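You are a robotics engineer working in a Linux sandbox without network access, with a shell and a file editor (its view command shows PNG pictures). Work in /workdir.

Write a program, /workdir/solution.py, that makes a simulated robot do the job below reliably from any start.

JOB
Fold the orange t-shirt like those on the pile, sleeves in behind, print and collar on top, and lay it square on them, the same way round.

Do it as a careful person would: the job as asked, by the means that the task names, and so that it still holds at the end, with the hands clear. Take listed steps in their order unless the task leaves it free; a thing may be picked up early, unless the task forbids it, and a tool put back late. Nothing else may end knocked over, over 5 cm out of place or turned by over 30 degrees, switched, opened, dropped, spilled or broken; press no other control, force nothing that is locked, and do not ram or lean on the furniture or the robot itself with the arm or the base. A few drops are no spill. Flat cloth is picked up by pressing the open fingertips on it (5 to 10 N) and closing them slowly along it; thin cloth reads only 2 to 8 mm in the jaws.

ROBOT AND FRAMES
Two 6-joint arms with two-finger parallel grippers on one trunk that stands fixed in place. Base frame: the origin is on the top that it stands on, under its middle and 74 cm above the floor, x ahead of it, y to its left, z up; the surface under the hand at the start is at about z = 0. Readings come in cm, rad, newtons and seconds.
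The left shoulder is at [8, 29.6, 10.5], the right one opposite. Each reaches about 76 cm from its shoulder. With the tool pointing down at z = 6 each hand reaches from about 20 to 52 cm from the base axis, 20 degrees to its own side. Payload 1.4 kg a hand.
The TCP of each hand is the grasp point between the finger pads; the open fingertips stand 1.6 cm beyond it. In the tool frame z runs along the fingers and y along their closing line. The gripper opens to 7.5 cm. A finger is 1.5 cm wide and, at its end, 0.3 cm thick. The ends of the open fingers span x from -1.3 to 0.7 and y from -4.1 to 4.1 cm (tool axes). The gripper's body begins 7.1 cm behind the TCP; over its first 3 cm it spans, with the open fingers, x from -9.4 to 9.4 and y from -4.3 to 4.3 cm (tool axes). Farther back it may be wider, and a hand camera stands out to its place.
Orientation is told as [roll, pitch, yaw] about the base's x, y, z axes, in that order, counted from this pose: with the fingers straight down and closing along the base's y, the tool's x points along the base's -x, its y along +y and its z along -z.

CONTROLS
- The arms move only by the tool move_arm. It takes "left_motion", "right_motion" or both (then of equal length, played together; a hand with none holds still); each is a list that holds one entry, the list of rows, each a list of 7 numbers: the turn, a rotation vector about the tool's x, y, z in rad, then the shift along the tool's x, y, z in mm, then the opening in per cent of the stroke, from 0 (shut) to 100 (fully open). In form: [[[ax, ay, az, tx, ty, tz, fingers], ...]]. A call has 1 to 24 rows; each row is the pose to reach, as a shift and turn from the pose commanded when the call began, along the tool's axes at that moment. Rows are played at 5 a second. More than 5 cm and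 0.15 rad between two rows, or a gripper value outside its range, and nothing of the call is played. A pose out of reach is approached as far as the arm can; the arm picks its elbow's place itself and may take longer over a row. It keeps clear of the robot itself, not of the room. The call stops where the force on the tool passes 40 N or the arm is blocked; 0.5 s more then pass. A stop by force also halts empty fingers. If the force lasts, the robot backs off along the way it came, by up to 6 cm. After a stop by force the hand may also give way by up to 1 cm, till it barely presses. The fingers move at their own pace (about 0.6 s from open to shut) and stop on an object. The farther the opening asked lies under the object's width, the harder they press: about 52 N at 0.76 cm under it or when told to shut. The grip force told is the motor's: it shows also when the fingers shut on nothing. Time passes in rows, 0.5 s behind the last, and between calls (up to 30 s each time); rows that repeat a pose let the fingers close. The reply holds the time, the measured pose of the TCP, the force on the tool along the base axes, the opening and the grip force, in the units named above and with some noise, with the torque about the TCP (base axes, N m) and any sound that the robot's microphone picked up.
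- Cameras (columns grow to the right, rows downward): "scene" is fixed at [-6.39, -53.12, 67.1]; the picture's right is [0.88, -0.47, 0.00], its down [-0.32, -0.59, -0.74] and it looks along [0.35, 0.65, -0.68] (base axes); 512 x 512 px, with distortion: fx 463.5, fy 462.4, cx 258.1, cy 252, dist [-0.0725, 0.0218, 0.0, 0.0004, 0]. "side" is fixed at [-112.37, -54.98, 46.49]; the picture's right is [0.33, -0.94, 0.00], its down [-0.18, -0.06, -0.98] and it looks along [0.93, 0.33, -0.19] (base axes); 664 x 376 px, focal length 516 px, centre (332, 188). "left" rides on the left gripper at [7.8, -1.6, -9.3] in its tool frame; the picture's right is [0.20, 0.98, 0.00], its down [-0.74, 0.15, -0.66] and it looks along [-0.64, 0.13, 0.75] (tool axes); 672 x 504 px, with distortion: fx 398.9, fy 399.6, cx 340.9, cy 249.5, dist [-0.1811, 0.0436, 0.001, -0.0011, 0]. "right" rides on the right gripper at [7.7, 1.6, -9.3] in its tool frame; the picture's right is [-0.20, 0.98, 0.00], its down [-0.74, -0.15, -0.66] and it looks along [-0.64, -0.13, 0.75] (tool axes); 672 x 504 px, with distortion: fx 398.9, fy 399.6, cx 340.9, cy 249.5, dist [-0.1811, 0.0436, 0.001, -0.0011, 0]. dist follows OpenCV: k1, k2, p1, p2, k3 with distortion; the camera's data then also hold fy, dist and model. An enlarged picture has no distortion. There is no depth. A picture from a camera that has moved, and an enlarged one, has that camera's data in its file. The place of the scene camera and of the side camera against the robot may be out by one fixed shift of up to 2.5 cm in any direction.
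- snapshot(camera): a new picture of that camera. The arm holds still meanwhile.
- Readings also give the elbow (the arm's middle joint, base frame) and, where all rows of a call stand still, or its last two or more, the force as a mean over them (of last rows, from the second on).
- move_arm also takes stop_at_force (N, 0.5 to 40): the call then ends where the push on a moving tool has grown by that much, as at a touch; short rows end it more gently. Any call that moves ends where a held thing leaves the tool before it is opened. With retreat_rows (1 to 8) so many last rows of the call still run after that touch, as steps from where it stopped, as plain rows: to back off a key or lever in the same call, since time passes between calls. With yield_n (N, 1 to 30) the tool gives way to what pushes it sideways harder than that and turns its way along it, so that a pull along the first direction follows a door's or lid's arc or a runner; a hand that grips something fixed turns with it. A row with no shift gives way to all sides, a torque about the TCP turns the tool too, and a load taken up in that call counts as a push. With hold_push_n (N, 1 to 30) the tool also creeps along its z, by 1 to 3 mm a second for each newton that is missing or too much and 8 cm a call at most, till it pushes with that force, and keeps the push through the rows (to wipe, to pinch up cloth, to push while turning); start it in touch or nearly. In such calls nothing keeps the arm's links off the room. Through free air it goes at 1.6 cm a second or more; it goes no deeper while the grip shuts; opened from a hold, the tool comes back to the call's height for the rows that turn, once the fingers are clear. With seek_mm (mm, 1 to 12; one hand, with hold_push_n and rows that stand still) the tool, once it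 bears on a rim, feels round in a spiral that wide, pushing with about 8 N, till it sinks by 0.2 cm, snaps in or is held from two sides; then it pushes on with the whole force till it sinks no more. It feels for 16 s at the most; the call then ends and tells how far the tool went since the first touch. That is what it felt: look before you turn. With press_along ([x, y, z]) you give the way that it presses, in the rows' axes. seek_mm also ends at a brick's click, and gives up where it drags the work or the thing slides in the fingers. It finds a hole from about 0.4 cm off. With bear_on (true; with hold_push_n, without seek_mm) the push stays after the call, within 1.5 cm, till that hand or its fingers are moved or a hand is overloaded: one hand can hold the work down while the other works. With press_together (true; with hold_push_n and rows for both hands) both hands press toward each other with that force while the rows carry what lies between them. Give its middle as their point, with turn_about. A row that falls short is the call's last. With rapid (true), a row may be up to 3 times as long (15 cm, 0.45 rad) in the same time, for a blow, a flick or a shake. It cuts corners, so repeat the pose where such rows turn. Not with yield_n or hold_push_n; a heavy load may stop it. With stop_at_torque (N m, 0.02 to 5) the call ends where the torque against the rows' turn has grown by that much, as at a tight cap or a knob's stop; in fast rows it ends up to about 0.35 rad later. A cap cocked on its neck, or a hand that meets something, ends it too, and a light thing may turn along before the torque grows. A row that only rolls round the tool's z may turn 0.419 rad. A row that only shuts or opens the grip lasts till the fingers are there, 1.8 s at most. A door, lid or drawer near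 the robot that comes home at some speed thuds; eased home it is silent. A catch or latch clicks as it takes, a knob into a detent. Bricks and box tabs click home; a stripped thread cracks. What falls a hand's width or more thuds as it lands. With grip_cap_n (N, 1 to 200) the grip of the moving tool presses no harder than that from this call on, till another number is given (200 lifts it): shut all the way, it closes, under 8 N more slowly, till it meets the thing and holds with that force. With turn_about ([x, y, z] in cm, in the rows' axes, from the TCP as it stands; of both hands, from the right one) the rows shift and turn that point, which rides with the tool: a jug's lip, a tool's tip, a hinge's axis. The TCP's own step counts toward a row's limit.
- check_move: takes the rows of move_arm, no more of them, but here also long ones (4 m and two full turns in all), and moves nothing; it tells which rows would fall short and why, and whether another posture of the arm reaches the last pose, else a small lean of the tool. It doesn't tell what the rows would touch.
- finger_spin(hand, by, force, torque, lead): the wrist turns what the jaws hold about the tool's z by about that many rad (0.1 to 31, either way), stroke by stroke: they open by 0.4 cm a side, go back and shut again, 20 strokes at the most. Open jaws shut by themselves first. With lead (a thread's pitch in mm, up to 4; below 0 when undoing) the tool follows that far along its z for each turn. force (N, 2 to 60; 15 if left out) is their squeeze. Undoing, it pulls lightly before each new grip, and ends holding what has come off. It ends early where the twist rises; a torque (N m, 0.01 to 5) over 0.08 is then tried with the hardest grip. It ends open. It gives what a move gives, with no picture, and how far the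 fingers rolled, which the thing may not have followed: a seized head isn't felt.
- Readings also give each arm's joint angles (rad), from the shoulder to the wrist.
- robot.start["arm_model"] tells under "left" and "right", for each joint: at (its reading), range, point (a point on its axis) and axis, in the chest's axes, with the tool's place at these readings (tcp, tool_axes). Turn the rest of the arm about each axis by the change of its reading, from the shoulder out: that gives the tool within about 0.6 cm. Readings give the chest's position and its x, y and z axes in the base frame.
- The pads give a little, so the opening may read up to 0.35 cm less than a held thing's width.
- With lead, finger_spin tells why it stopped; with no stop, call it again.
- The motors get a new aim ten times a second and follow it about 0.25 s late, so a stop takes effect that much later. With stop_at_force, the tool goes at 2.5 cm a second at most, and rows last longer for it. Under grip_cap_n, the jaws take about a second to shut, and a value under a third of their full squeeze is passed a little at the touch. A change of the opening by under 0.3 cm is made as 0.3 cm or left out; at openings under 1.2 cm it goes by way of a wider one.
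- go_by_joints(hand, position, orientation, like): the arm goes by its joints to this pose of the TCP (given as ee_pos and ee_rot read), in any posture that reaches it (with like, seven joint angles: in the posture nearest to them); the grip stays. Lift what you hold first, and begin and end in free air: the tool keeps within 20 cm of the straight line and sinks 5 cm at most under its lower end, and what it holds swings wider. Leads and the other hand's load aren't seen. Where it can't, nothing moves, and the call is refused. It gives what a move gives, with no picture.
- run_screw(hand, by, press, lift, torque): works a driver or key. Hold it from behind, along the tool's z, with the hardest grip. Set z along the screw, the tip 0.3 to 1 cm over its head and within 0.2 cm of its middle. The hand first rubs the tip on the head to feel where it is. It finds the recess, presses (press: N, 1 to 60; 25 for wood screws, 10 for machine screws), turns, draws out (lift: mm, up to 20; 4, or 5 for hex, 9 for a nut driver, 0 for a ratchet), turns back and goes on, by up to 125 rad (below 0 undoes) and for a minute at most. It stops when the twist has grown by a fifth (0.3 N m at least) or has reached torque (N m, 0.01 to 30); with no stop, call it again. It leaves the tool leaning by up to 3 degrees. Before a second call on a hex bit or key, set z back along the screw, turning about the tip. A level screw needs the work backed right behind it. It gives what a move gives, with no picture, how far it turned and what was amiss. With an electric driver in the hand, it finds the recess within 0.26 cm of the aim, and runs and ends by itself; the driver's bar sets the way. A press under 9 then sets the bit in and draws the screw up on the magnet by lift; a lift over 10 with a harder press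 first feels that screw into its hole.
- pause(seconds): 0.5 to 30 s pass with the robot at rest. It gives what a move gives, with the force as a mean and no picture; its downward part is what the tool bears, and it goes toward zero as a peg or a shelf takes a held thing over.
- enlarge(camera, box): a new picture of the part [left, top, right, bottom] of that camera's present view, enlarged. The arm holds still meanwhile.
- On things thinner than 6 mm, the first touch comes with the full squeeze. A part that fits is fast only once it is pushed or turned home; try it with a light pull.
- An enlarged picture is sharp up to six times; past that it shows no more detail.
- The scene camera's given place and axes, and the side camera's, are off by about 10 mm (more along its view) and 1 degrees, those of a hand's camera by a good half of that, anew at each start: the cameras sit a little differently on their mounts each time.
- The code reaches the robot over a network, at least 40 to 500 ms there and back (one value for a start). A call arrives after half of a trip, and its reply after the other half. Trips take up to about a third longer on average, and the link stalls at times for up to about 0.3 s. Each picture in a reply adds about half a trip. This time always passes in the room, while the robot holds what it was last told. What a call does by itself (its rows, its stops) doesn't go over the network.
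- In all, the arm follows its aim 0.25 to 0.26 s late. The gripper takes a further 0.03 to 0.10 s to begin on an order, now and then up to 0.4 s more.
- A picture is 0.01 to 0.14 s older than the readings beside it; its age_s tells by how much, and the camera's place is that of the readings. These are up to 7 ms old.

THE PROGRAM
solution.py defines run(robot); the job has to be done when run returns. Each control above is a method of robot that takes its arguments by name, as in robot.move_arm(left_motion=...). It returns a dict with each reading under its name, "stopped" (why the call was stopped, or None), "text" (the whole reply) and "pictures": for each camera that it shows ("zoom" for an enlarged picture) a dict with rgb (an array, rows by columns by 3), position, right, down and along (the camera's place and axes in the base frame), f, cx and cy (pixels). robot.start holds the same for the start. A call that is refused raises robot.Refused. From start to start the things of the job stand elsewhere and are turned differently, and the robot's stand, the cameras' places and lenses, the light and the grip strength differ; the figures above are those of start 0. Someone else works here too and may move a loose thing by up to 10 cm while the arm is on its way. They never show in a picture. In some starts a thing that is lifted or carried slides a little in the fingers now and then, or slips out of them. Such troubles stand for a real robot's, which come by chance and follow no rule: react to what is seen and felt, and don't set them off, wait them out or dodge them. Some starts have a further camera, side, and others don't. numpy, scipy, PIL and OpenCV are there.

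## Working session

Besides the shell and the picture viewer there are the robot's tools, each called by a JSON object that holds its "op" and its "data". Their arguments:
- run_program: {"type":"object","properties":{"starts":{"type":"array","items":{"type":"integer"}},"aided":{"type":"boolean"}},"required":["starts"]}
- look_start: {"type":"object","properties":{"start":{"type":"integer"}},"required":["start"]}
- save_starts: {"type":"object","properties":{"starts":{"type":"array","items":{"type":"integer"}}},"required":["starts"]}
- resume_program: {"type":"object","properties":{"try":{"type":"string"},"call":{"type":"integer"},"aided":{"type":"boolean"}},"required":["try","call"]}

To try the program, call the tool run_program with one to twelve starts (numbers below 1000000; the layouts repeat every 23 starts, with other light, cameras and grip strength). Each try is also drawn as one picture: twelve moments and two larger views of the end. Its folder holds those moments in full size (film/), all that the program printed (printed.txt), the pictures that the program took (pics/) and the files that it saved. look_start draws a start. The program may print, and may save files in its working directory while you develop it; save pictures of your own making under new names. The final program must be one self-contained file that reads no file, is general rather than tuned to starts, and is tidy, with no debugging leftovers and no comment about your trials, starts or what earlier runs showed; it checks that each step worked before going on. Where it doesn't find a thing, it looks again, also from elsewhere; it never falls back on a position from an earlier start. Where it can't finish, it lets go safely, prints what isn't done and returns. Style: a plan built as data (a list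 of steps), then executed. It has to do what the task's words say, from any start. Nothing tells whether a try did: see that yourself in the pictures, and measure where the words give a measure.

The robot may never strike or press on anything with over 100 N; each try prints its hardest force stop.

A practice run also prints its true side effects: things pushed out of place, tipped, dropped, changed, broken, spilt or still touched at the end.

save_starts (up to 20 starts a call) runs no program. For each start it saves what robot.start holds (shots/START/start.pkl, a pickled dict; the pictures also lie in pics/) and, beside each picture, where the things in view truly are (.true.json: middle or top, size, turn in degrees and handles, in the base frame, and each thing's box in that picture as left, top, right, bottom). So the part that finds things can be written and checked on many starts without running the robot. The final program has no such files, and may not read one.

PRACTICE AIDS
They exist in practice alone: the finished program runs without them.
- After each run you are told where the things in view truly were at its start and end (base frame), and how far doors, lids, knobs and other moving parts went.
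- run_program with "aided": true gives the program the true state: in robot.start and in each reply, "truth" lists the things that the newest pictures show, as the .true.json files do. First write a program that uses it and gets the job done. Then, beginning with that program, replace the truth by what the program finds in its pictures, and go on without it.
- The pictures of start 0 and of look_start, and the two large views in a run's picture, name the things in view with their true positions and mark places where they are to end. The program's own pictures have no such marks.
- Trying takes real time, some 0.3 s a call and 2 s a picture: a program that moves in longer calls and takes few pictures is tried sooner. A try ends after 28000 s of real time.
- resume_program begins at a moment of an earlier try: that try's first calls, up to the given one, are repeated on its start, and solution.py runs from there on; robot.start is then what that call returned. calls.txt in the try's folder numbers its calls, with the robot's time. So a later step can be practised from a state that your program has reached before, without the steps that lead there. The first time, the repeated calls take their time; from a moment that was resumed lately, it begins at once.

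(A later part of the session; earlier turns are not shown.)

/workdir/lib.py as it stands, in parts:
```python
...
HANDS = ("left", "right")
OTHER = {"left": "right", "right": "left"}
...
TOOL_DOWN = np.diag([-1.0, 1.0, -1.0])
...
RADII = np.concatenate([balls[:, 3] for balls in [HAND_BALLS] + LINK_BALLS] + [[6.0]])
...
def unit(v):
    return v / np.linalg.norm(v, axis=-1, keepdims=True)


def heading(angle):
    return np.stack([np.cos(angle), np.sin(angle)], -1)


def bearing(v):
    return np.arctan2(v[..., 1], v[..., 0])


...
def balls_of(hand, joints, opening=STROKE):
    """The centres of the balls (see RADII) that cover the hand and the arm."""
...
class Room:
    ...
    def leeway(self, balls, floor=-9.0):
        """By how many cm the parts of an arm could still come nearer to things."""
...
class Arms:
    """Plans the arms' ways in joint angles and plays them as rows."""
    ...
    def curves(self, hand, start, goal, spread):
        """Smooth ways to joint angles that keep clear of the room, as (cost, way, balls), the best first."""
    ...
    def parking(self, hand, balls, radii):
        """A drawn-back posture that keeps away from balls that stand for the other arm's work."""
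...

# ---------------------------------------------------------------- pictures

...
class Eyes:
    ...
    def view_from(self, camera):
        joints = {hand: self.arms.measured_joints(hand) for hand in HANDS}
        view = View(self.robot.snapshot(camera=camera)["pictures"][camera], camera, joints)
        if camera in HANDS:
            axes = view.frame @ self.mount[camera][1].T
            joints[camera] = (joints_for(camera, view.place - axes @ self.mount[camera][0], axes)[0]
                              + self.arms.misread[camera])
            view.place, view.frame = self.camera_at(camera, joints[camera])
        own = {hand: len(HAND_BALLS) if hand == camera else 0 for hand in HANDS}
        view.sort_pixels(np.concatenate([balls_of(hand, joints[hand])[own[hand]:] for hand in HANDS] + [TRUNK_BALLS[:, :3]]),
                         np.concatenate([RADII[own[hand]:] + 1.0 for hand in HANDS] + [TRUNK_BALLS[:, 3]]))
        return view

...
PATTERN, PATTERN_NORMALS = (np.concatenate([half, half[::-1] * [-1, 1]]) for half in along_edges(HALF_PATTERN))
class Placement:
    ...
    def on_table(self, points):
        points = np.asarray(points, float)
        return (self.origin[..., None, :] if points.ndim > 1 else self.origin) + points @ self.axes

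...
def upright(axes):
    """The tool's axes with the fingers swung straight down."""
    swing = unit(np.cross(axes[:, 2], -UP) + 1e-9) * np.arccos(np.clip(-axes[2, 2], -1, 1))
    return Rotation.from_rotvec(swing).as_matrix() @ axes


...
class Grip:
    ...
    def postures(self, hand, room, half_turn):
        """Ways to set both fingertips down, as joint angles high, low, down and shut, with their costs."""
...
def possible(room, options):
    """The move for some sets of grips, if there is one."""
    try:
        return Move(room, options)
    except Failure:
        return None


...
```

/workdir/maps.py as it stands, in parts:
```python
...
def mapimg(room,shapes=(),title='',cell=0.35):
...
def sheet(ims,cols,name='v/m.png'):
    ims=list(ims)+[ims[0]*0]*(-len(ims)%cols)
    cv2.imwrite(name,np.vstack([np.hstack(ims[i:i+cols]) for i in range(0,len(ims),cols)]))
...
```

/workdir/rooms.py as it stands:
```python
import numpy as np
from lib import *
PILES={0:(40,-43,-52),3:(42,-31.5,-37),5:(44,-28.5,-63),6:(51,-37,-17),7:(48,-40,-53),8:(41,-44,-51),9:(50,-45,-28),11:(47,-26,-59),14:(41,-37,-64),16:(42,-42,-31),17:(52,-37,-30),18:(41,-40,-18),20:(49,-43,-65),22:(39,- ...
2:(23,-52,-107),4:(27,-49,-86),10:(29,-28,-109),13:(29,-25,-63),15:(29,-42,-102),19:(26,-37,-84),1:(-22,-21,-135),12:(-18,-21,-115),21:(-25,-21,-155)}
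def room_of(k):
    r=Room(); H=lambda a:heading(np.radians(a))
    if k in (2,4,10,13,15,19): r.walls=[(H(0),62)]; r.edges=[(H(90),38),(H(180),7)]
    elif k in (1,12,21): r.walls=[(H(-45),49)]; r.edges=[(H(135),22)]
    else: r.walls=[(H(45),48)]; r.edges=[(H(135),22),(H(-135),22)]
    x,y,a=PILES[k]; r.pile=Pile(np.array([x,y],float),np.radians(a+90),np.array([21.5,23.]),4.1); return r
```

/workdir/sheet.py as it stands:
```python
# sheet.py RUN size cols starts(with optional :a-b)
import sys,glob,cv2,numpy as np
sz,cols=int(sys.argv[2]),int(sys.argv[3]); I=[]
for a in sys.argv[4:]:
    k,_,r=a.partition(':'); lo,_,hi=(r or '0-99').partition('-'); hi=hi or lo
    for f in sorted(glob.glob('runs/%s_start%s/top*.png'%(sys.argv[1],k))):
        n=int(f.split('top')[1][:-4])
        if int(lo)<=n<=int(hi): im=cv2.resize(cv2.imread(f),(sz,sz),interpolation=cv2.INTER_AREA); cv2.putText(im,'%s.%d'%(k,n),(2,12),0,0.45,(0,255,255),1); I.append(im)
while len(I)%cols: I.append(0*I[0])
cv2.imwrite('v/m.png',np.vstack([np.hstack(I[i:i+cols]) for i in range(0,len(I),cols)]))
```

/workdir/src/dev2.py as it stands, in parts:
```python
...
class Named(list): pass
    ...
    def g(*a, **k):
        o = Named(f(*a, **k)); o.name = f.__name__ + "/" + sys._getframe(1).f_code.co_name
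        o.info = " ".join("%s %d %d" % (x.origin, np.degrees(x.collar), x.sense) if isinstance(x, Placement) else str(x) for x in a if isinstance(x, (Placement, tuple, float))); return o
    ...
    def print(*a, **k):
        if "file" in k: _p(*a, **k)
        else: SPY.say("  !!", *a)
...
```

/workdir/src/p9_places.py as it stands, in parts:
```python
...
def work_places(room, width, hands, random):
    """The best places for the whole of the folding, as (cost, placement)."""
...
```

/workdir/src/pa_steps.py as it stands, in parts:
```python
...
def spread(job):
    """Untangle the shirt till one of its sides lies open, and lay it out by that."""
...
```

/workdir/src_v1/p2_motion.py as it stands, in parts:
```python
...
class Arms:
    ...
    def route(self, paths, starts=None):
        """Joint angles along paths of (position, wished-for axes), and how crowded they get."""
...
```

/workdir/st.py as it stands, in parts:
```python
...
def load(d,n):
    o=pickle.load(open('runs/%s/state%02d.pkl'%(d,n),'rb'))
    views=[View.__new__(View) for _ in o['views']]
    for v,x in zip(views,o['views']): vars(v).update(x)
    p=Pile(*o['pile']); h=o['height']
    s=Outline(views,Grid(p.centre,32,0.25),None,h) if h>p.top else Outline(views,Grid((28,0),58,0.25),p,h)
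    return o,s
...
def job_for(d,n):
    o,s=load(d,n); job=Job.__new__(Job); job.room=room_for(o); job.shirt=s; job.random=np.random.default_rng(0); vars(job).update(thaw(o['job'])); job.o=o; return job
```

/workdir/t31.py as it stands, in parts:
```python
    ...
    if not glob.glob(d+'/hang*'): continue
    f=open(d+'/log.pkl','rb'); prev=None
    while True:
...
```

```bash
cd /workdir && export OMP_NUM_THREADS=1 && cat > m23.py <<'E'
from maps import *
W=21.3; ims=[]
for k in [0,3,5,6,7,8,9,11,14,16,17,18,20,22,2,4,10,13,15,19,1,12,21]:
    room=room_of(k); sh=[]; t='L%d'%k
    for hands,col in ((HANDS,(200,0,0)),(HANDS[::-1],(0,140,0))):
        c,P=work_places(room,W,hands,np.random.default_rng(0))[0]; sh.append((P.on_table(np.minimum(PATTERN,[W/2,99])),col)); t+=' %.0f'%c
    ims.append(mapimg(room,sh,t,0.38))
sheet(ims,6)
E
rm -f v/m.png; time python3 m23.py
```

```text
real	0m32.869s
user	0m31.507s
sys	0m1.263s
```

View /workdir/v/m.png

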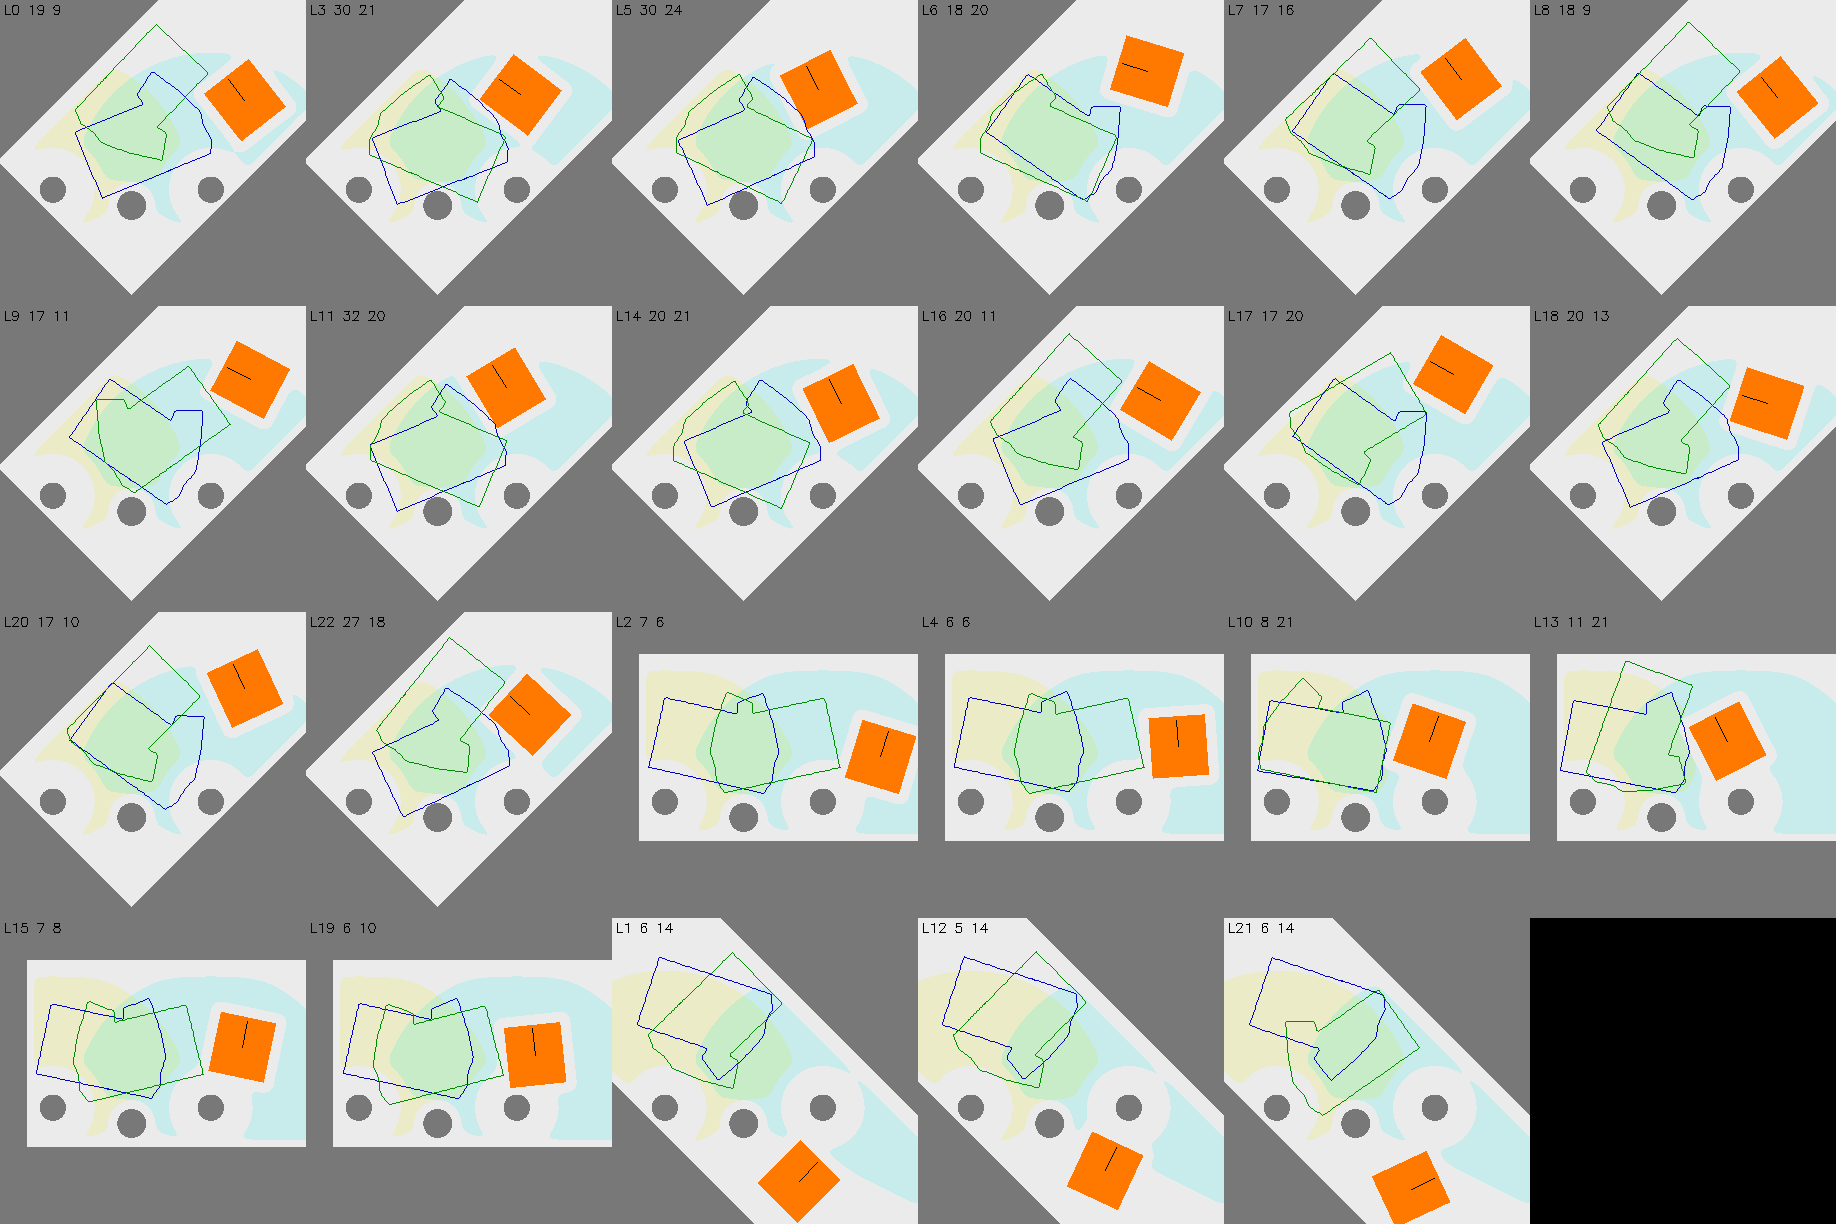

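```bash
cd /workdir && cat > seg.py <<'E'
# seg.py RUN start look : the calls of one move, and its hand pictures (list in /tmp/seg)
import sys,re,glob
d='runs/%s_start%s'%tuple(sys.argv[1:3]); n=int(sys.argv[3]); on=False; k=0; P=[p for p in sorted(glob.glob(d+'/pics/*.png'),key=lambda p:int(p.split('/')[-1].split('_')[0])) if '/000_' not in p]; out=[]
for l in open(d+'/dev.txt'):
    if l.startswith('LOOK'): on=int(l.split()[1])==n
    if ' snap ' in l:
        if on and ' work ' in l: out.append(k)
        k+=1; continue
    if on and ' look' not in l and ' paus ' not in l and len(sys.argv)<5: print(re.sub(r' work move real=\d+ t=[\d.]+','',l.rstrip())[:190])
calls=[l for l in open(d+'/calls.txt')]
import pickle,cv2
f=open(d+'/log.pkl','rb'); k=0; names=[]
while out and k<=out[-1]:
    name,kw,r,tag=pickle.load(f)
    if name=='snapshot':
        if k in out:
            c,p=next(iter(r['pictures'].items())); fn='/tmp/s_%s_%s_%d_%s.png'%(sys.argv[2],n,k,c[0]); cv2.imwrite(fn,cv2.imdecode(p['png'],1)[...,::-1]); names.append(fn)
        k+=1
open('/tmp/seg','a').write(' '.join(names)+' ')
E
rm -f /tmp/seg v/m.png; python3 seg.py 037 70 9; python3 seg.py 037 82 11; python3 seg.py 037 278 8;  python3 seg.py 037 69 12; cat mont.py; python3 mont.py v/m.png 4 0.6 $(cat /tmp/seg)
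```

```text
LOOK 9 @218 t=381 real=1387 cpu=50 area 1016 print 0 views 4
   ok is_strip [31.2 37.5] -104 [22.  46.5]
  > half_fold/folds [31.2 37.5] -103 1 46.54634328313569 (6, 0.096) cost 1.7 after 0 R[30.1 -7.6] L[10.7 -3.9]
#221 L14(10.3,-3.4,8.9) e(-0.3,-0.3,-0.1) F(-0.2,0.1,2.5) w4.01 R14(30.0,-7.3,8.8) e(0.4,0.8,-0.1) F(7.2,5.3,1.6) w3.97
#222 L2(10.5,-3.9,4.0) e(-0.2,0.0,-0.0) F(-1.4,0.7,2.8) w4.01 R2(30.4,-6.8,4.8) e(0.3,0.8,0.8) F(0.8,0.3,2.1) w3.97
#223 R1(30.3,-7.3,3.8) e(0.2,0.2,-0.2) F(1.5,1.5,3.1) w3.97
#224 L4(10.6,-4.4,0.8) e(0.1,-1.6,1.7) F(-0.8,-1.7,13.5) w3.99 R4(30.1,-7.6,0.1) e(0.2,0.1,0.9) F(1.5,2.0,8.5) w3.97
#225 L7(11.9,-4.1,0.8) e(0.3,-2.6,2.2) F(-0.4,-3.0,10.9) w0.49 R7(29.6,-6.9,0.1) e(0.5,-0.2,1.2) F(-4.4,-7.1,7.8) w0.25
#226 L2(11.8,-3.8,1.5) e(-0.0,-0.5,-0.4) F(-2.2,0.1,-3.9) w0.25 R2(29.7,-6.6,1.7) e(0.2,-0.2,-0.2) F(-2.2,-3.2,-3.1) w0.25
   widths 0.25 0.25
#229 L24(20.5,23.0,11.7) e(1.0,-0.2,-0.2) F(1.6,-0.9,2.1) w0.23 R24(37.1,20.6,12.5) e(-0.2,0.4,1.0) F(1.5,2.2,3.0) w0.23
#230 L12(21.2,32.9,1.8) e(0.5,-0.3,-0.1) F(0.3,-1.7,3.6) w0.23 R12(38.5,30.1,3.3) e(-0.2,0.4,1.4) F(-1.9,-0.7,3.3) w0.23
#233 L1(21.2,32.9,1.8) e(0.5,-0.3,-0.0) F(0.0,0.6,0.9) w2.53 R1(38.7,30.6,3.4) e(-0.0,0.9,1.6) F(-1.2,-0.7,2.3) w2.53
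#234 L4(23.7,36.0,8.9) e(1.0,0.1,-0.3) F(-0.1,-1.0,-3.2) w2.53 R4(36.5,27.7,7.3) e(0.1,0.4,-1.7) F(0.0,-2.5,-4.0) w2.53
LOOK 11 @241 t=379 real=1513 cpu=60 area 1006 print 0 views 2
   ok is_strip [51.6 -8.8] 141 [22.2 46.6]
  > half_fold/folds [51.6 -8.8] 140 -1 46.61184075220024 (0, 0.0) cost 1.6 after 0 L[23.5 27.8] R[11.7 12.5]
#244 L14(22.7,27.9,8.4) e(0.0,0.1,-0.6) F(5.2,-0.5,0.4) w4.0 R14(10.6,12.2,9.1) e(-1.0,0.3,0.2) F(-0.7,0.0,2.9) w4.0
#245 L2(23.7,28.2,3.8) e(0.2,0.4,-0.2) F(0.5,-0.5,2.5) w4.0 R2(11.0,12.6,4.0) e(-0.7,0.1,0.0) F(-0.1,-0.3,2.3) w4.0
#246 L1(24.0,27.9,3.6) e(0.5,0.1,-0.4) F(1.4,0.3,0.0) w4.0 R1(12.4,13.1,4.2) e(0.7,0.6,0.2) F(0.8,0.8,3.2) w4.0
#247 L4(23.6,27.8,0.4) e(-0.6,-0.1,1.0) F(2.2,0.3,9.6) w4.0 R4(12.4,12.9,0.5) e(0.8,1.7,1.8) F(-0.5,-0.9,9.1) w4.0
#248 L7(23.7,26.3,0.3) e(-1.1,-0.1,1.3) F(-0.7,2.9,12.2) w0.16 R7(13.5,13.1,0.4) e(0.7,2.3,2.5) F(-3.8,-6.8,7.6) w0.32
#249 L2(24.1,26.1,1.6) e(0.4,-0.3,-0.4) F(0.9,1.7,-3.3) w0.16 R2(13.9,13.3,1.5) e(0.8,0.6,-0.5) F(-0.6,-1.0,-3.0) w0.32
   widths 0.16 0.32
#252 L23(57.5,-1.7,2.8) e(-0.2,-0.4,1.0) F(0.8,-0.1,3.3) w0.0 R23(46.3,-15.1,2.2) e(0.3,-0.3,0.4) F(-7.6,-0.1,-0.5) w0.32
#255 L1(58.1,-1.7,3.0) e(0.4,-0.4,1.1) F(2.1,-1.0,3.2) w2.5 R1(46.6,-15.1,2.3) e(0.7,-0.4,0.5) F(-8.1,1.1,0.8) w2.5
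#256 L4(56.2,-1.5,9.9) e(0.6,-0.2,-0.3) F(-0.1,1.6,-2.7) w2.5 R4(46.5,-18.8,8.7) e(1.0,-0.7,-0.7) F(-0.3,2.0,-2.6) w2.5
LOOK 8 @202 t=360 real=1389 cpu=46 area 1064 print 0 views 2
   ok is_strip [ 28.4 -33.7] 101 [23.  46.5]
  > half_fold/folds [ 28.4 -33.7] 101 -1 46.530013975453166 (21, -0.336) cost 2.3 after 0 R[29.1 11.1] L[8.9 8.1]
#205 L8(8.0,8.9,9.0) e(-0.3,-0.3,0.1) F(4.3,-2.0,1.0) w3.98 R8(29.0,11.1,8.9) e(0.3,0.4,0.1) F(-7.4,-5.7,-2.5) w4.03
#206 L2(8.5,8.2,4.1) e(-0.4,0.1,0.1) F(1.7,0.6,2.5) w3.98 R2(29.0,11.0,4.1) e(-0.1,-0.1,0.1) F(0.7,0.5,2.5) w4.03
#207 L1(9.2,7.8,3.8) e(0.3,-0.4,-0.2) F(-4.6,2.9,-2.6) w3.98
#208 L4(9.2,7.7,0.6) e(0.2,-1.4,1.3) F(-3.4,1.4,12.2) w3.95 R4(29.2,11.3,0.5) e(0.0,1.1,2.3) F(-0.7,-1.1,7.2) w4.06
#209 L7(10.5,6.7,0.6) e(0.3,-2.1,1.7) F(-5.4,2.5,6.9) w0.34 R7(28.9,10.9,0.4) e(0.5,2.3,3.0) F(5.4,5.7,8.6) w0.22
#210 L2(10.7,6.3,2.4) e(0.6,-1.0,0.4) F(-0.1,-0.9,-3.4) w0.34 R2(28.5,10.6,1.3) e(0.0,0.6,-0.6) F(-1.0,0.6,-3.8) w0.2
   widths 0.2 0.34
#213 L24(21.2,9.4,19.2) e(0.2,-0.3,-0.0) F(-1.1,3.6,-6.5) w0.31 R24(39.9,7.4,17.1) e(0.9,0.2,-1.3) F(11.2,6.3,4.3) w0.2
#214 L13(18.3,-11.4,2.5) e(0.7,-0.1,0.7) F(-0.6,0.7,2.6) w0.31 R13(37.2,-13.0,2.2) e(0.6,0.0,0.4) F(-0.5,1.4,2.8) w0.2
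#217 L1(18.2,-12.0,2.4) e(0.5,-0.6,0.6) F(-0.7,-1.8,3.4) w2.49 R1(37.4,-13.1,1.8) e(0.8,-0.1,0.0) F(0.9,0.8,3.1) w2.49
#218 L4(15.3,-10.6,9.3) e(0.3,-0.7,-0.2) F(1.4,-0.3,-3.6) w2.49 R4(38.8,-16.3,8.5) e(0.7,-0.2,-0.7) F(-0.1,0.1,-3.0) w2.49
LOOK 12 @260 t=541 real=1690 cpu=78 area 1082 print 0 views 2
   ok is_strip [ 61.9 -15.7] 152 [22.8 47.5]
  > half_fold/folds [ 61.9 -15.7] 151 1 47.50839395437113 (11, 0.176) cost 1.2 after 0 R[17.9 -4.4] L[26.6 15.8]
#263 L13(26.2,15.8,8.9) e(0.3,-0.3,-0.1) F(-0.6,0.3,2.1) w3.94 R13(17.9,-4.5,8.6) e(0.3,0.7,-0.4) F(2.8,5.5,3.0) w4.0
#264 L2(26.6,15.7,3.9) e(0.0,-0.1,-0.1) F(0.3,0.1,2.5) w3.94 R2(18.1,-4.4,4.1) e(0.1,0.1,0.1) F(0.9,0.4,1.9) w4.0
#265 L3(26.7,15.7,0.4) e(-0.2,-0.2,1.1) F(3.1,-0.5,12.9) w3.92 R3(18.0,-4.4,0.5) e(0.3,0.5,1.1) F(1.0,0.1,10.7) w3.97
#266 L7(27.0,14.5,0.4) e(-0.4,-0.2,1.4) F(-5.6,5.3,10.3) w0.38 R7(19.5,-3.6,0.5) e(0.7,1.0,1.5) F(-4.6,-5.2,8.8) w0.26
#267 L1(27.4,14.0,1.6) e(0.4,-0.4,-0.4) F(1.1,0.7,-2.0) w0.26 R1(19.7,-3.6,1.7) e(0.4,0.4,-0.3) F(-1.0,0.7,-2.6) w0.26
   widths 0.26 0.26
#270 L24(44.4,1.4,13.6) e(0.2,-0.3,0.1) F(-10.1,6.1,-5.2) w0.26 R24(37.6,-17.0,12.5) e(0.6,0.0,0.1) F(-7.8,1.0,-5.3) w0.26
#271 L7(55.0,-2.4,2.2) e(-0.3,-0.6,0.4) F(-10.6,7.6,-1.4) w0.26 R7(47.5,-20.5,2.1) e(0.6,0.1,0.3) F(-10.4,0.7,-0.3) w0.26
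#274 L1(55.8,-2.5,2.7) e(0.5,-0.8,0.9) F(-5.1,4.5,0.3) w2.44 R1(47.8,-20.5,2.2) e(0.9,0.1,0.4) F(-7.7,0.8,-0.3) w2.44
#275 L4(54.1,-2.8,9.4) e(0.7,-0.5,-0.9) F(0.7,0.1,-2.5) w2.44 R4(48.1,-23.7,8.8) e(0.9,-0.0,-0.8) F(0.2,0.8,-3.2) w2.44
import cv2,numpy as np,sys
def mont(ims,cols,scale=1.0,labels=None):
    ims=[cv2.resize(i,None,fx=scale,fy=scale,interpolation=cv2.INTER_AREA) for i in ims]
    h=max(i.shape[0] for i in ims);w=max(i.shape[1] for i in ims)
    rows=(len(ims)+cols-1)//cols
    M=np.zeros((rows*h,cols*w,3),np.uint8)
    for k,i in enumerate(ims):
        if i.ndim==2:i=cv2.cvtColor(i,cv2.COLOR_GRAY2BGR)
        r,c=divmod(k,cols);M[r*h:r*h+i.shape[0],c*w:c*w+i.shape[1]]=i
        if labels: cv2.putText(M,str(labels[k]),(c*w+3,r*h+14),0,0.45,(0,255,255),1,cv2.LINE_AA)
    return M
if __name__=='__main__':
    out,cols,scale=sys.argv[1],int(sys.argv[2]),float(sys.argv[3])
    f=sys.argv[4:]
    cv2.imwrite(out,mont([cv2.imread(x) for x in f],cols,scale,['/'.join(x.split('/')[-3:]).replace('/pics','').replace('.png','') for x in f]))
```

View /workdir/v/m.png

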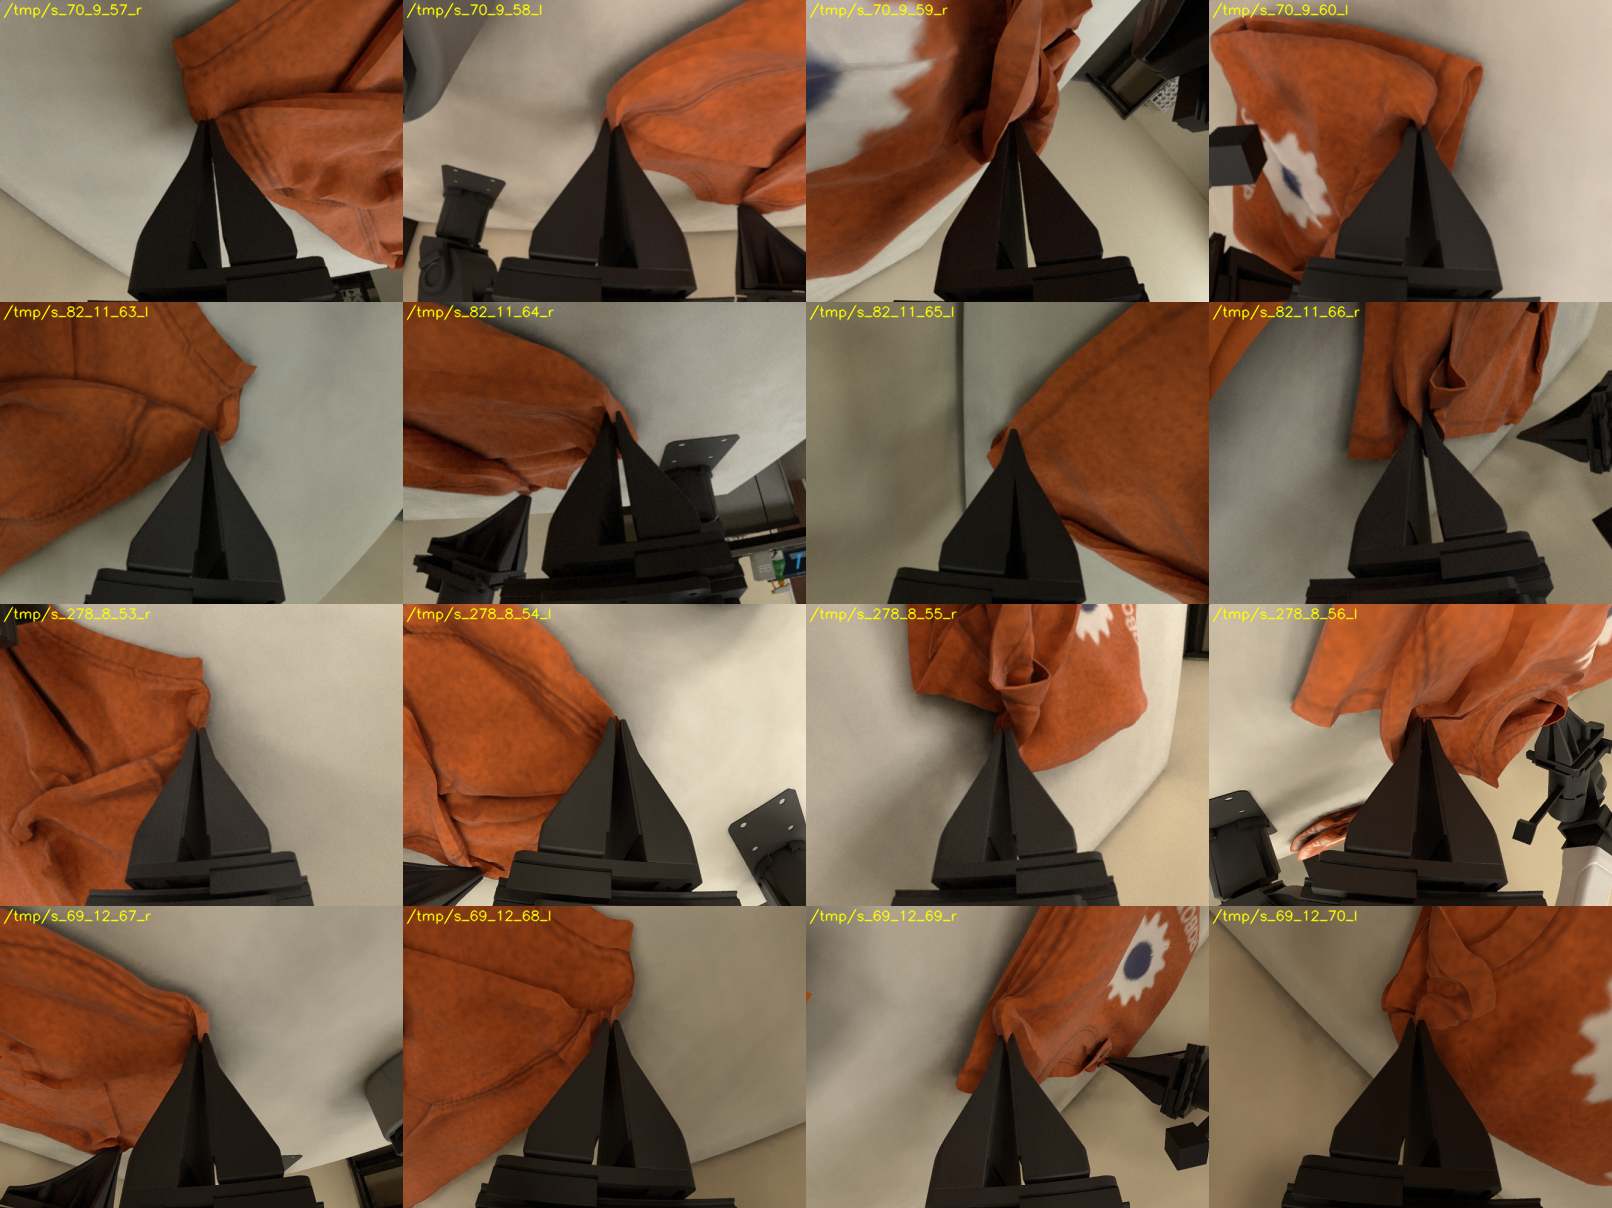

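```bash
cd /workdir && export OMP_NUM_THREADS=1 && cat > t31.py <<'E'
from lib import *
import pickle
for k,a,b,col in ((70,226,230,-104),(82,249,252,141),(278,210,214,101),(69,267,271,152),(79,187,191,-101)):
    f=open('runs/037_start%d/log.pkl'%k,'rb'); R={}
    for n in range(b+1):
        r=pickle.load(f)[2]
        if n in(a,b): R[n]=r
    o='%d'%k
    for h in HANDS:
        A=[Rotation.from_euler('xyz',R[n][h+'_ee_rot']).as_matrix()@TOOL_DOWN for n in(a,b)]
        up=heading(np.radians(col)); out=unit(np.array(R[a][h+'_ee_pos'])-R[a][OTHER[h]+'_ee_pos'])[:2]; out=unit(out-out@up*up); M=np.array([out,up])
        y=[np.degrees(bearing(M@upright(x)[:2,1])) for x in A]
        al=(y[0]+45)%180-45
        o+='  %s alpha %.0f need %.0f turn %.0f lean0 %s lean1 %s'%(h[0],al,180-2*al,(y[1]-y[0]+180)%360-180,(M@A[0][:2,2]).round(1),(M@A[1][:2,2]).round(1))
    print(o)
E
python3 t31.py; grep -B3 "held thing left" runs/037_*/dev.txt | grep -v '!!' | sed 's/runs.037_start//; s/.dev.txt//; s/ work move real=[0-9]* t=[0-9.]*//' | cut -c1-185 | grep -v '^--' | head -40; rm -f v/m.png && python3 sheet.py 037 230 8 72:1-13 74:1-14 75:1-13
```

```text
70  l alpha 36 need 107 turn 74 lean0 [-0.2  0.3] lean1 [0.2 0.6]  r alpha 35 need 111 turn 42 lean0 [ 0.1 -0.1] lean1 [ 0.4 -0.6]
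82  l alpha 46 need 89 turn 78 lean0 [-0.2  0.2] lean1 [ 0.3 -0.4]  r alpha 47 need 86 turn 97 lean0 [-0.3  0.3] lean1 [-0.6  0.4]
278  l alpha 61 need 57 turn 125 lean0 [ 0.2 -0.3] lean1 [-0.4 -0.5]  r alpha 33 need 114 turn 55 lean0 [-0.2  0.5] lean1 [-0.1  0.7]
69  l alpha 34 need 112 turn 74 lean0 [-0.1  0.1] lean1 [ 0.3 -0.3]  r alpha 46 need 88 turn 81 lean0 [-0.1  0.1] lean1 [-0.5  0.3]
79  l alpha 24 need 132 turn 54 lean0 [-0.   0.1] lean1 [0.  0.7]  r alpha 60 need 60 turn 125 lean0 [ 0.3 -0.3] lean1 [-0.4 -0.6]
73-   widths 0.42 0.42
73-#191 L10(45.9,26.7,43.7) e(0.5,-2.1,-0.5) F(-1.8,-1.2,-4.7) w0.42 R10(34.3,-14.3,44.6) e(0.0,1.0,0.3) F(-1.1,5.1,-4.7) w0.42
73-#192 L2(46.7,28.3,44.6) e(0.1,-4.8,0.2) F(-3.0,-7.2,3.9) w0.42 R2(34.1,-15.6,45.8) e(0.1,2.3,1.4) F(2.0,11.3,-4.8) w0.42
73:#193 L22(47.2,32.9,44.6) e(26.5,-1.1,43.0) F(-0.5,-0.7,0.6) w0.38 R22(34.3,-17.8,45.2) e(24.9,-7.9,43.5) F(0.4,-0.6,-0.4) w0.0 stopped in row 1 (right hand): the held thing left the 
73-#194 work go_b real=1075 t=307.2
73-#195 work go_b real=1079 t=308.0
74-#333 L2(25.6,8.6,3.9) e(-0.1,0.1,-0.1) F(-0.6,0.6,3.3) w4.5 R2(24.3,-36.1,3.9) e(-0.0,-0.0,-0.1) F(1.0,1.7,3.0) w4.4
74-#334 L4(25.5,8.3,-0.0) e(0.7,-0.7,1.0) F(-1.2,1.6,8.3) w4.49 R4(24.6,-36.1,0.1) e(-0.1,-0.1,0.6) F(0.2,0.3,10.1) w4.4
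74-#335 L7(24.9,6.8,0.1) e(1.5,-1.3,1.5) F(1.3,5.4,5.4) w0.26 R7(24.7,-35.0,0.1) e(-0.3,-0.5,0.9) F(2.4,-4.5,10.5) w0.0
74:#336 L2(25.1,6.9,1.8) e(0.4,-0.3,-0.2) F(0.0,0.1,-0.3) w0.26 R2(24.9,-34.9,1.6) e(0.4,-0.4,-0.3) F(-0.3,0.3,0.4) w0.0 stopped in row 2 (right hand): the held thing left the tool; the
74:#337 work go_b real=2185 t=590.5 stopped (right hand): the held thing left the tool; the commanded pose is now the measured one
74-#338 work go_b real=2189 t=591.4
82-#328 L1(19.7,40.8,1.8) e(0.4,0.9,-0.1) F(-0.6,0.8,-3.0) w0.26 R1(29.9,7.8,2.1) e(0.8,0.4,0.2) F(-4.8,-7.6,-2.4) w0.19
82-   widths 0.26 0.19
82-#329 L11(45.6,32.1,42.6) e(-0.1,0.3,-0.0) F(-4.7,-1.0,-8.3) w0.22 R11(37.8,-6.9,42.9) e(-0.0,0.5,0.3) F(-1.1,0.5,-3.2) w0.0
82:#330 L1(47.3,35.4,42.5) e(0.2,0.5,-0.2) F(0.7,-0.8,-1.6) w0.22 R1(37.9,-10.0,42.7) e(0.5,1.0,0.0) F(1.1,0.2,-0.6) w0.0 stopped in row 1 (right hand): the held thing left the tool; th
82-#331 work go_b real=2142 t=515.1
82-#332 work go_b real=2146 t=515.9
85-   widths 0.46 0.43
85-#232 L10(16.9,1.1,45.1) e(1.3,-1.0,0.6) F(4.4,-1.1,-6.5) w0.43 R10(43.5,-30.9,44.9) e(-0.9,1.4,0.4) F(-2.9,1.7,-1.4) w0.43
85-#233 L1(15.4,1.8,46.0) e(2.2,-2.5,1.3) F(9.5,-6.5,6.2) w0.4 R1(45.7,-32.3,44.2) e(-1.1,2.8,-0.4) F(-10.3,6.1,-7.9) w0.43
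85:#234 L21(13.0,3.6,45.8) e(-22.5,-17.3,44.2) F(-1.6,-1.3,5.6) w0.0 R21(46.0,-35.4,44.2) e(-19.9,-22.6,42.5) F(-4.5,-1.4,-7.2) w0.43 stopped in row 2 (left hand): the held thing left t
85-#235 work go_b real=1395 t=359.3
85-#236 work go_b real=1398 t=360.1
91-#211 L1(18.6,16.0,1.0) e(0.1,-0.4,-1.0) F(0.3,0.8,-3.2) w0.4 R1(45.4,-12.9,2.1) e(1.0,0.7,0.1) F(-4.3,-1.9,-1.7) w0.4
91-   widths 0.4 0.4
91-#212 L10(11.2,6.0,44.5) e(0.7,-1.6,0.4) F(4.6,-1.8,-5.6) w0.36 R10(38.8,-26.1,44.3) e(-0.1,2.0,0.0) F(-3.6,3.9,-2.3) w0.4
91:#213 L2(6.5,6.3,44.7) e(-0.5,-1.0,0.3) F(1.7,-0.1,0.0) w0.0 R2(41.9,-32.3,44.5) e(0.8,0.4,-0.0) F(-0.5,0.0,-1.5) w0.4 stopped in row 2 (left hand): the held thing left the tool; the 
91-#214 work go_b real=1172 t=369.7
91-#215 work go_b real=1178 t=370.5
```

View /workdir/v/m.png

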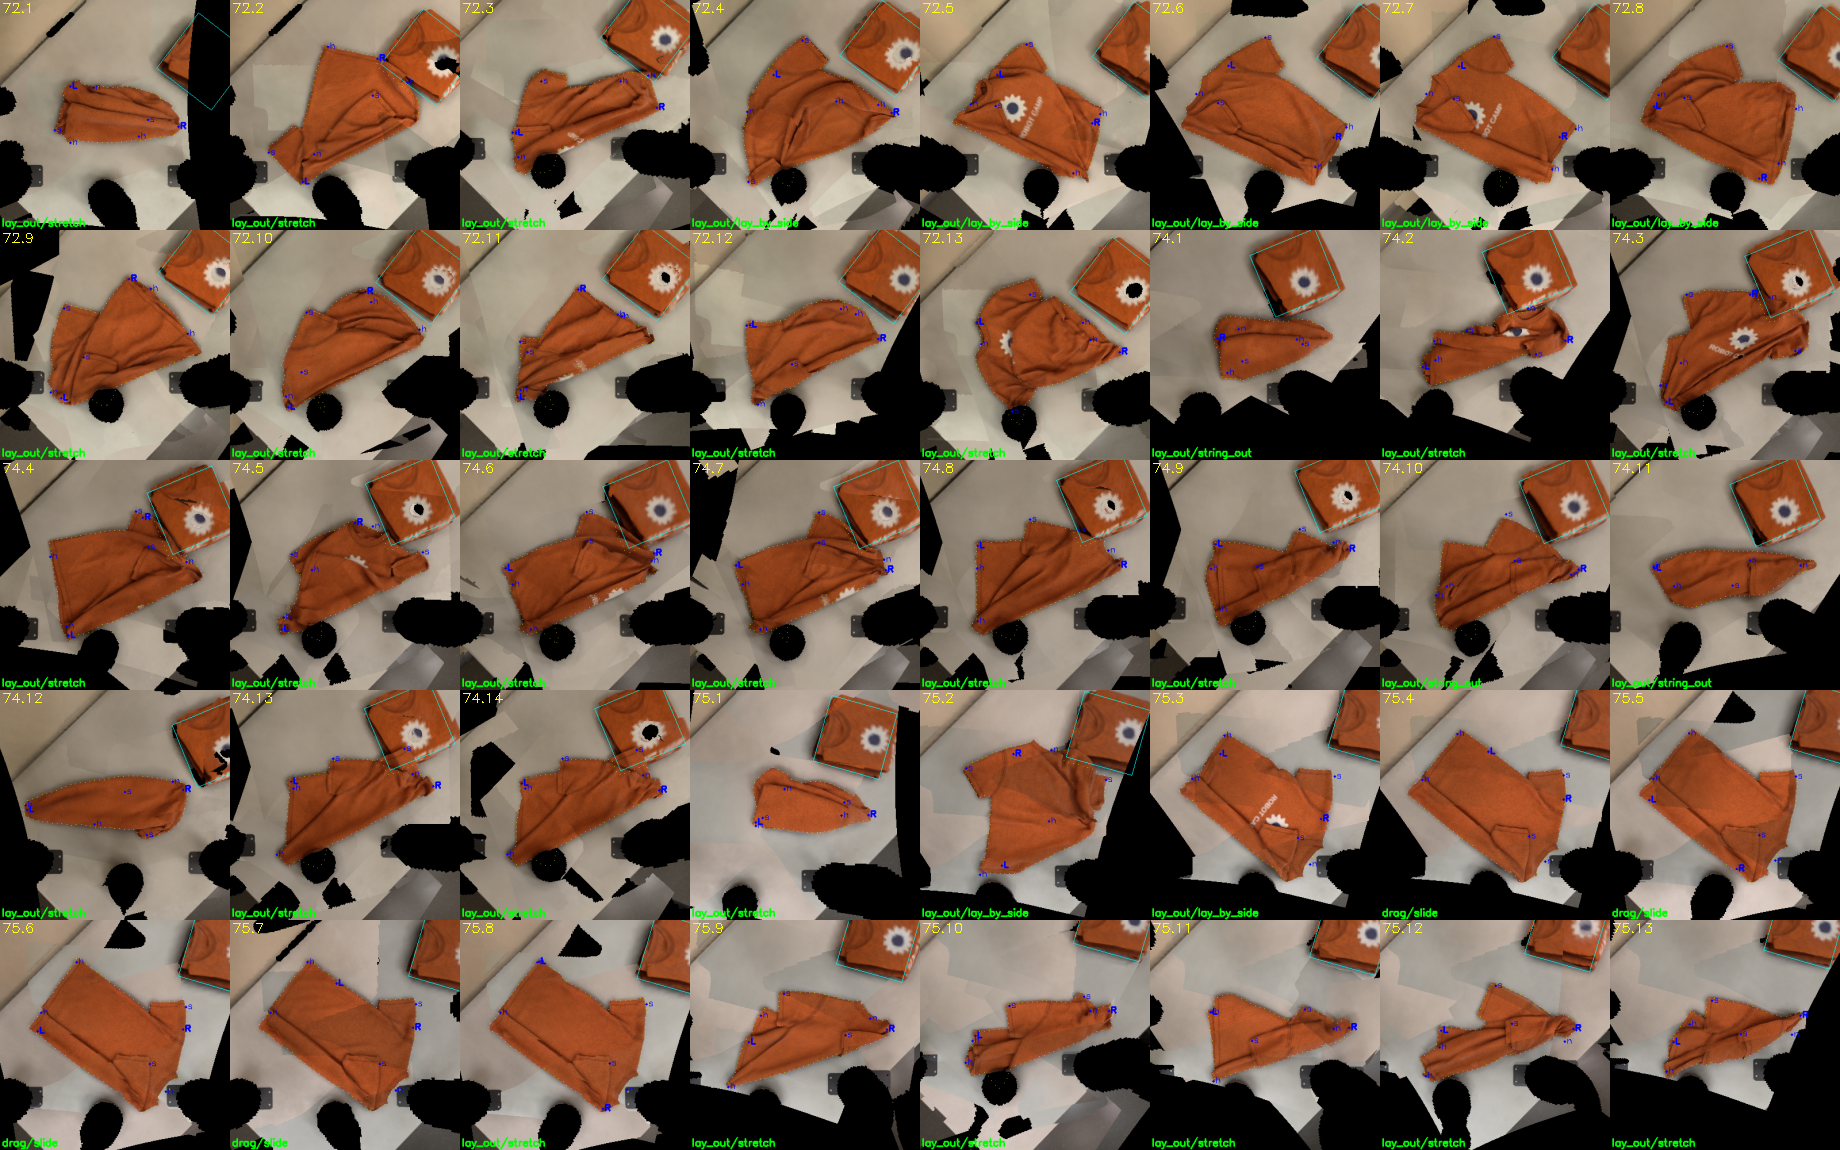

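```bash
cd /workdir && export OMP_NUM_THREADS=1 && cat > t32.py <<'E'
from st import *
import sys,time
def arms_for(job):
    a=Arms.__new__(Arms); a.room=job.room; a.random=np.random.default_rng(0); vars(a).update(job.o['arms']); return a
if __name__=='__main__':
  for d,n in (('037_start69',1),('037_start69',15),('037_start78',6),('037_start91',0),('037_start91',5)):
    job=job_for(d,n); a=arms_for(job); job.arms=a
    for options,*_ in spread(job):
        m=possible(job.room,options)
        if m: break
    goals={h:m.postures[h][0] if h in m.grips else a.parking(h,balls_of(o,np.concatenate([m.postures[o],m.route.ways[o]])),RADII+4) for h,o in OTHER.items()}
    print(d,n,[(h,g.point) for h,g in m.grips.items()])
    for h in HANDS:
        b=balls_of(h,goals[h]); lw=job.room.leeway(b)
        print('  ',h,a.joints[h],'->',goals[h],'leeway %.1f @%d'%(lw.min(),lw.argmin()),'curves',[len(a.curves(h,a.joints[h],goals[h],s)) for s in(.7,1.2,1.8)])
E
python3 t32.py; grep -h '  >' runs/037_start91/brief.txt | head -8 | cut -c1-150
```

```text
037_start69 1 [('right', array([ 22.8, -22.7]))]
   left [-0.5 -0.1  1.2  1.1 -0.6 -1.9] -> [ 2.  -0.3  1.6  1.3  0.   0. ] leeway 2.8 @10 curves [0, 0, 0]
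   right [ 0.3 -0.2  1.5  1.2  0.5  1.8] -> [ 0.5 -0.1  2.   1.3 -0.  -0.3] leeway 1.2 @72 curves [75, 50, 48]
037_start69 15 [('right', array([27.1, -1.6]))]
   left [-0.6  0.   1.2  1.3 -0.3 -1.9] -> [ 2.2 -0.3  1.6  1.3  0.   0. ] leeway 3.4 @92 curves [0, 0, 0]
   right [ 0.3 -0.3  1.6  1.4  0.8  1.7] -> [ 1.1  0.4  1.4  1.4 -0.1 -0.9] leeway 3.4 @92 curves [99, 67, 54]
037_start78 6 [('right', array([8.6, 9.2])), ('left', array([ 37.6, -16.2]))]
   left [-0.9  0.2  1.   1.  -0.4 -1.9] -> [-1.   0.7  1.1  0.8 -0.   0.1] leeway 3.4 @92 curves [102, 62, 54]
   right [-0.2 -0.1  1.5  1.4  0.7  1.9] -> [ 1.7  0.5  1.3  1.5 -0.6  1.8] leeway 2.1 @25 curves [74, 50, 49]
037_start91 0 [('right', array([ 21.3, -24.8]))]
   left [-0.6  0.   1.2  1.3 -0.3 -1.9] -> [ 2.  -0.3  1.6  1.3  0.   0. ] leeway 2.8 @10 curves [0, 0, 0]
   right [ 0.3 -0.3  1.6  1.4  0.8  1.7] -> [ 0.4  0.   2.   1.5 -0.1 -0.2] leeway 0.1 @72 curves [62, 44, 34]
037_start91 5 [('right', array([ 37.4, -13.1]))]
   left [-0.4  0.   1.2  1.4 -0.4 -1. ] -> [ 2.  -0.3  1.6  1.3  0.   0. ] leeway 2.8 @10 curves [0, 0, 0]
   right [ 0.  -0.5  1.8  1.1  0.9  1.6] -> [0.4 0.4 1.4 1.3 0.  0.5] leeway 3.4 @92 curves [103, 69, 55]
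  > lay_out/string_out [ 53.6 -20.5] -147 -1 47.0 cost 0.8 after 0 R[ 21.3 -24.8]
  > lay_out/string_out [ 53.3 -20.3] -146 -1 47.0 cost 0.8 after 0 R[ 19.6 -23.8]
  > lay_out/string_out [ 53.6 -20.4] 32 1 47.0 cost 0.8 after 0 R[ 19.6 -23.8]
  > lay_out/string_out [ 53.6 -20.5] -146 -1 47.0 cost 0.8 after 0 R[ 19.6 -23.8]
  > lay_out/string_out [ 53.1 -19.6] -147 -1 47.0 cost 0.7 after 2 R[ 9.4 -5.6]
  > lay_out/string_out [ 53.1 -19.9] 32 1 47.0 cost 0.8 after 0 R[ 19.4 -23.8]
  > lay_out/string_out [ 53.4 -20.4] -146 -1 47.0 cost 0.8 after 0 R[ 19.4 -23.8]
  > lay_out/string_out [ 53.7 -20.4] -146 -1 47.0 cost 0.7 after 2 R[ 9.4 -5.6]
```

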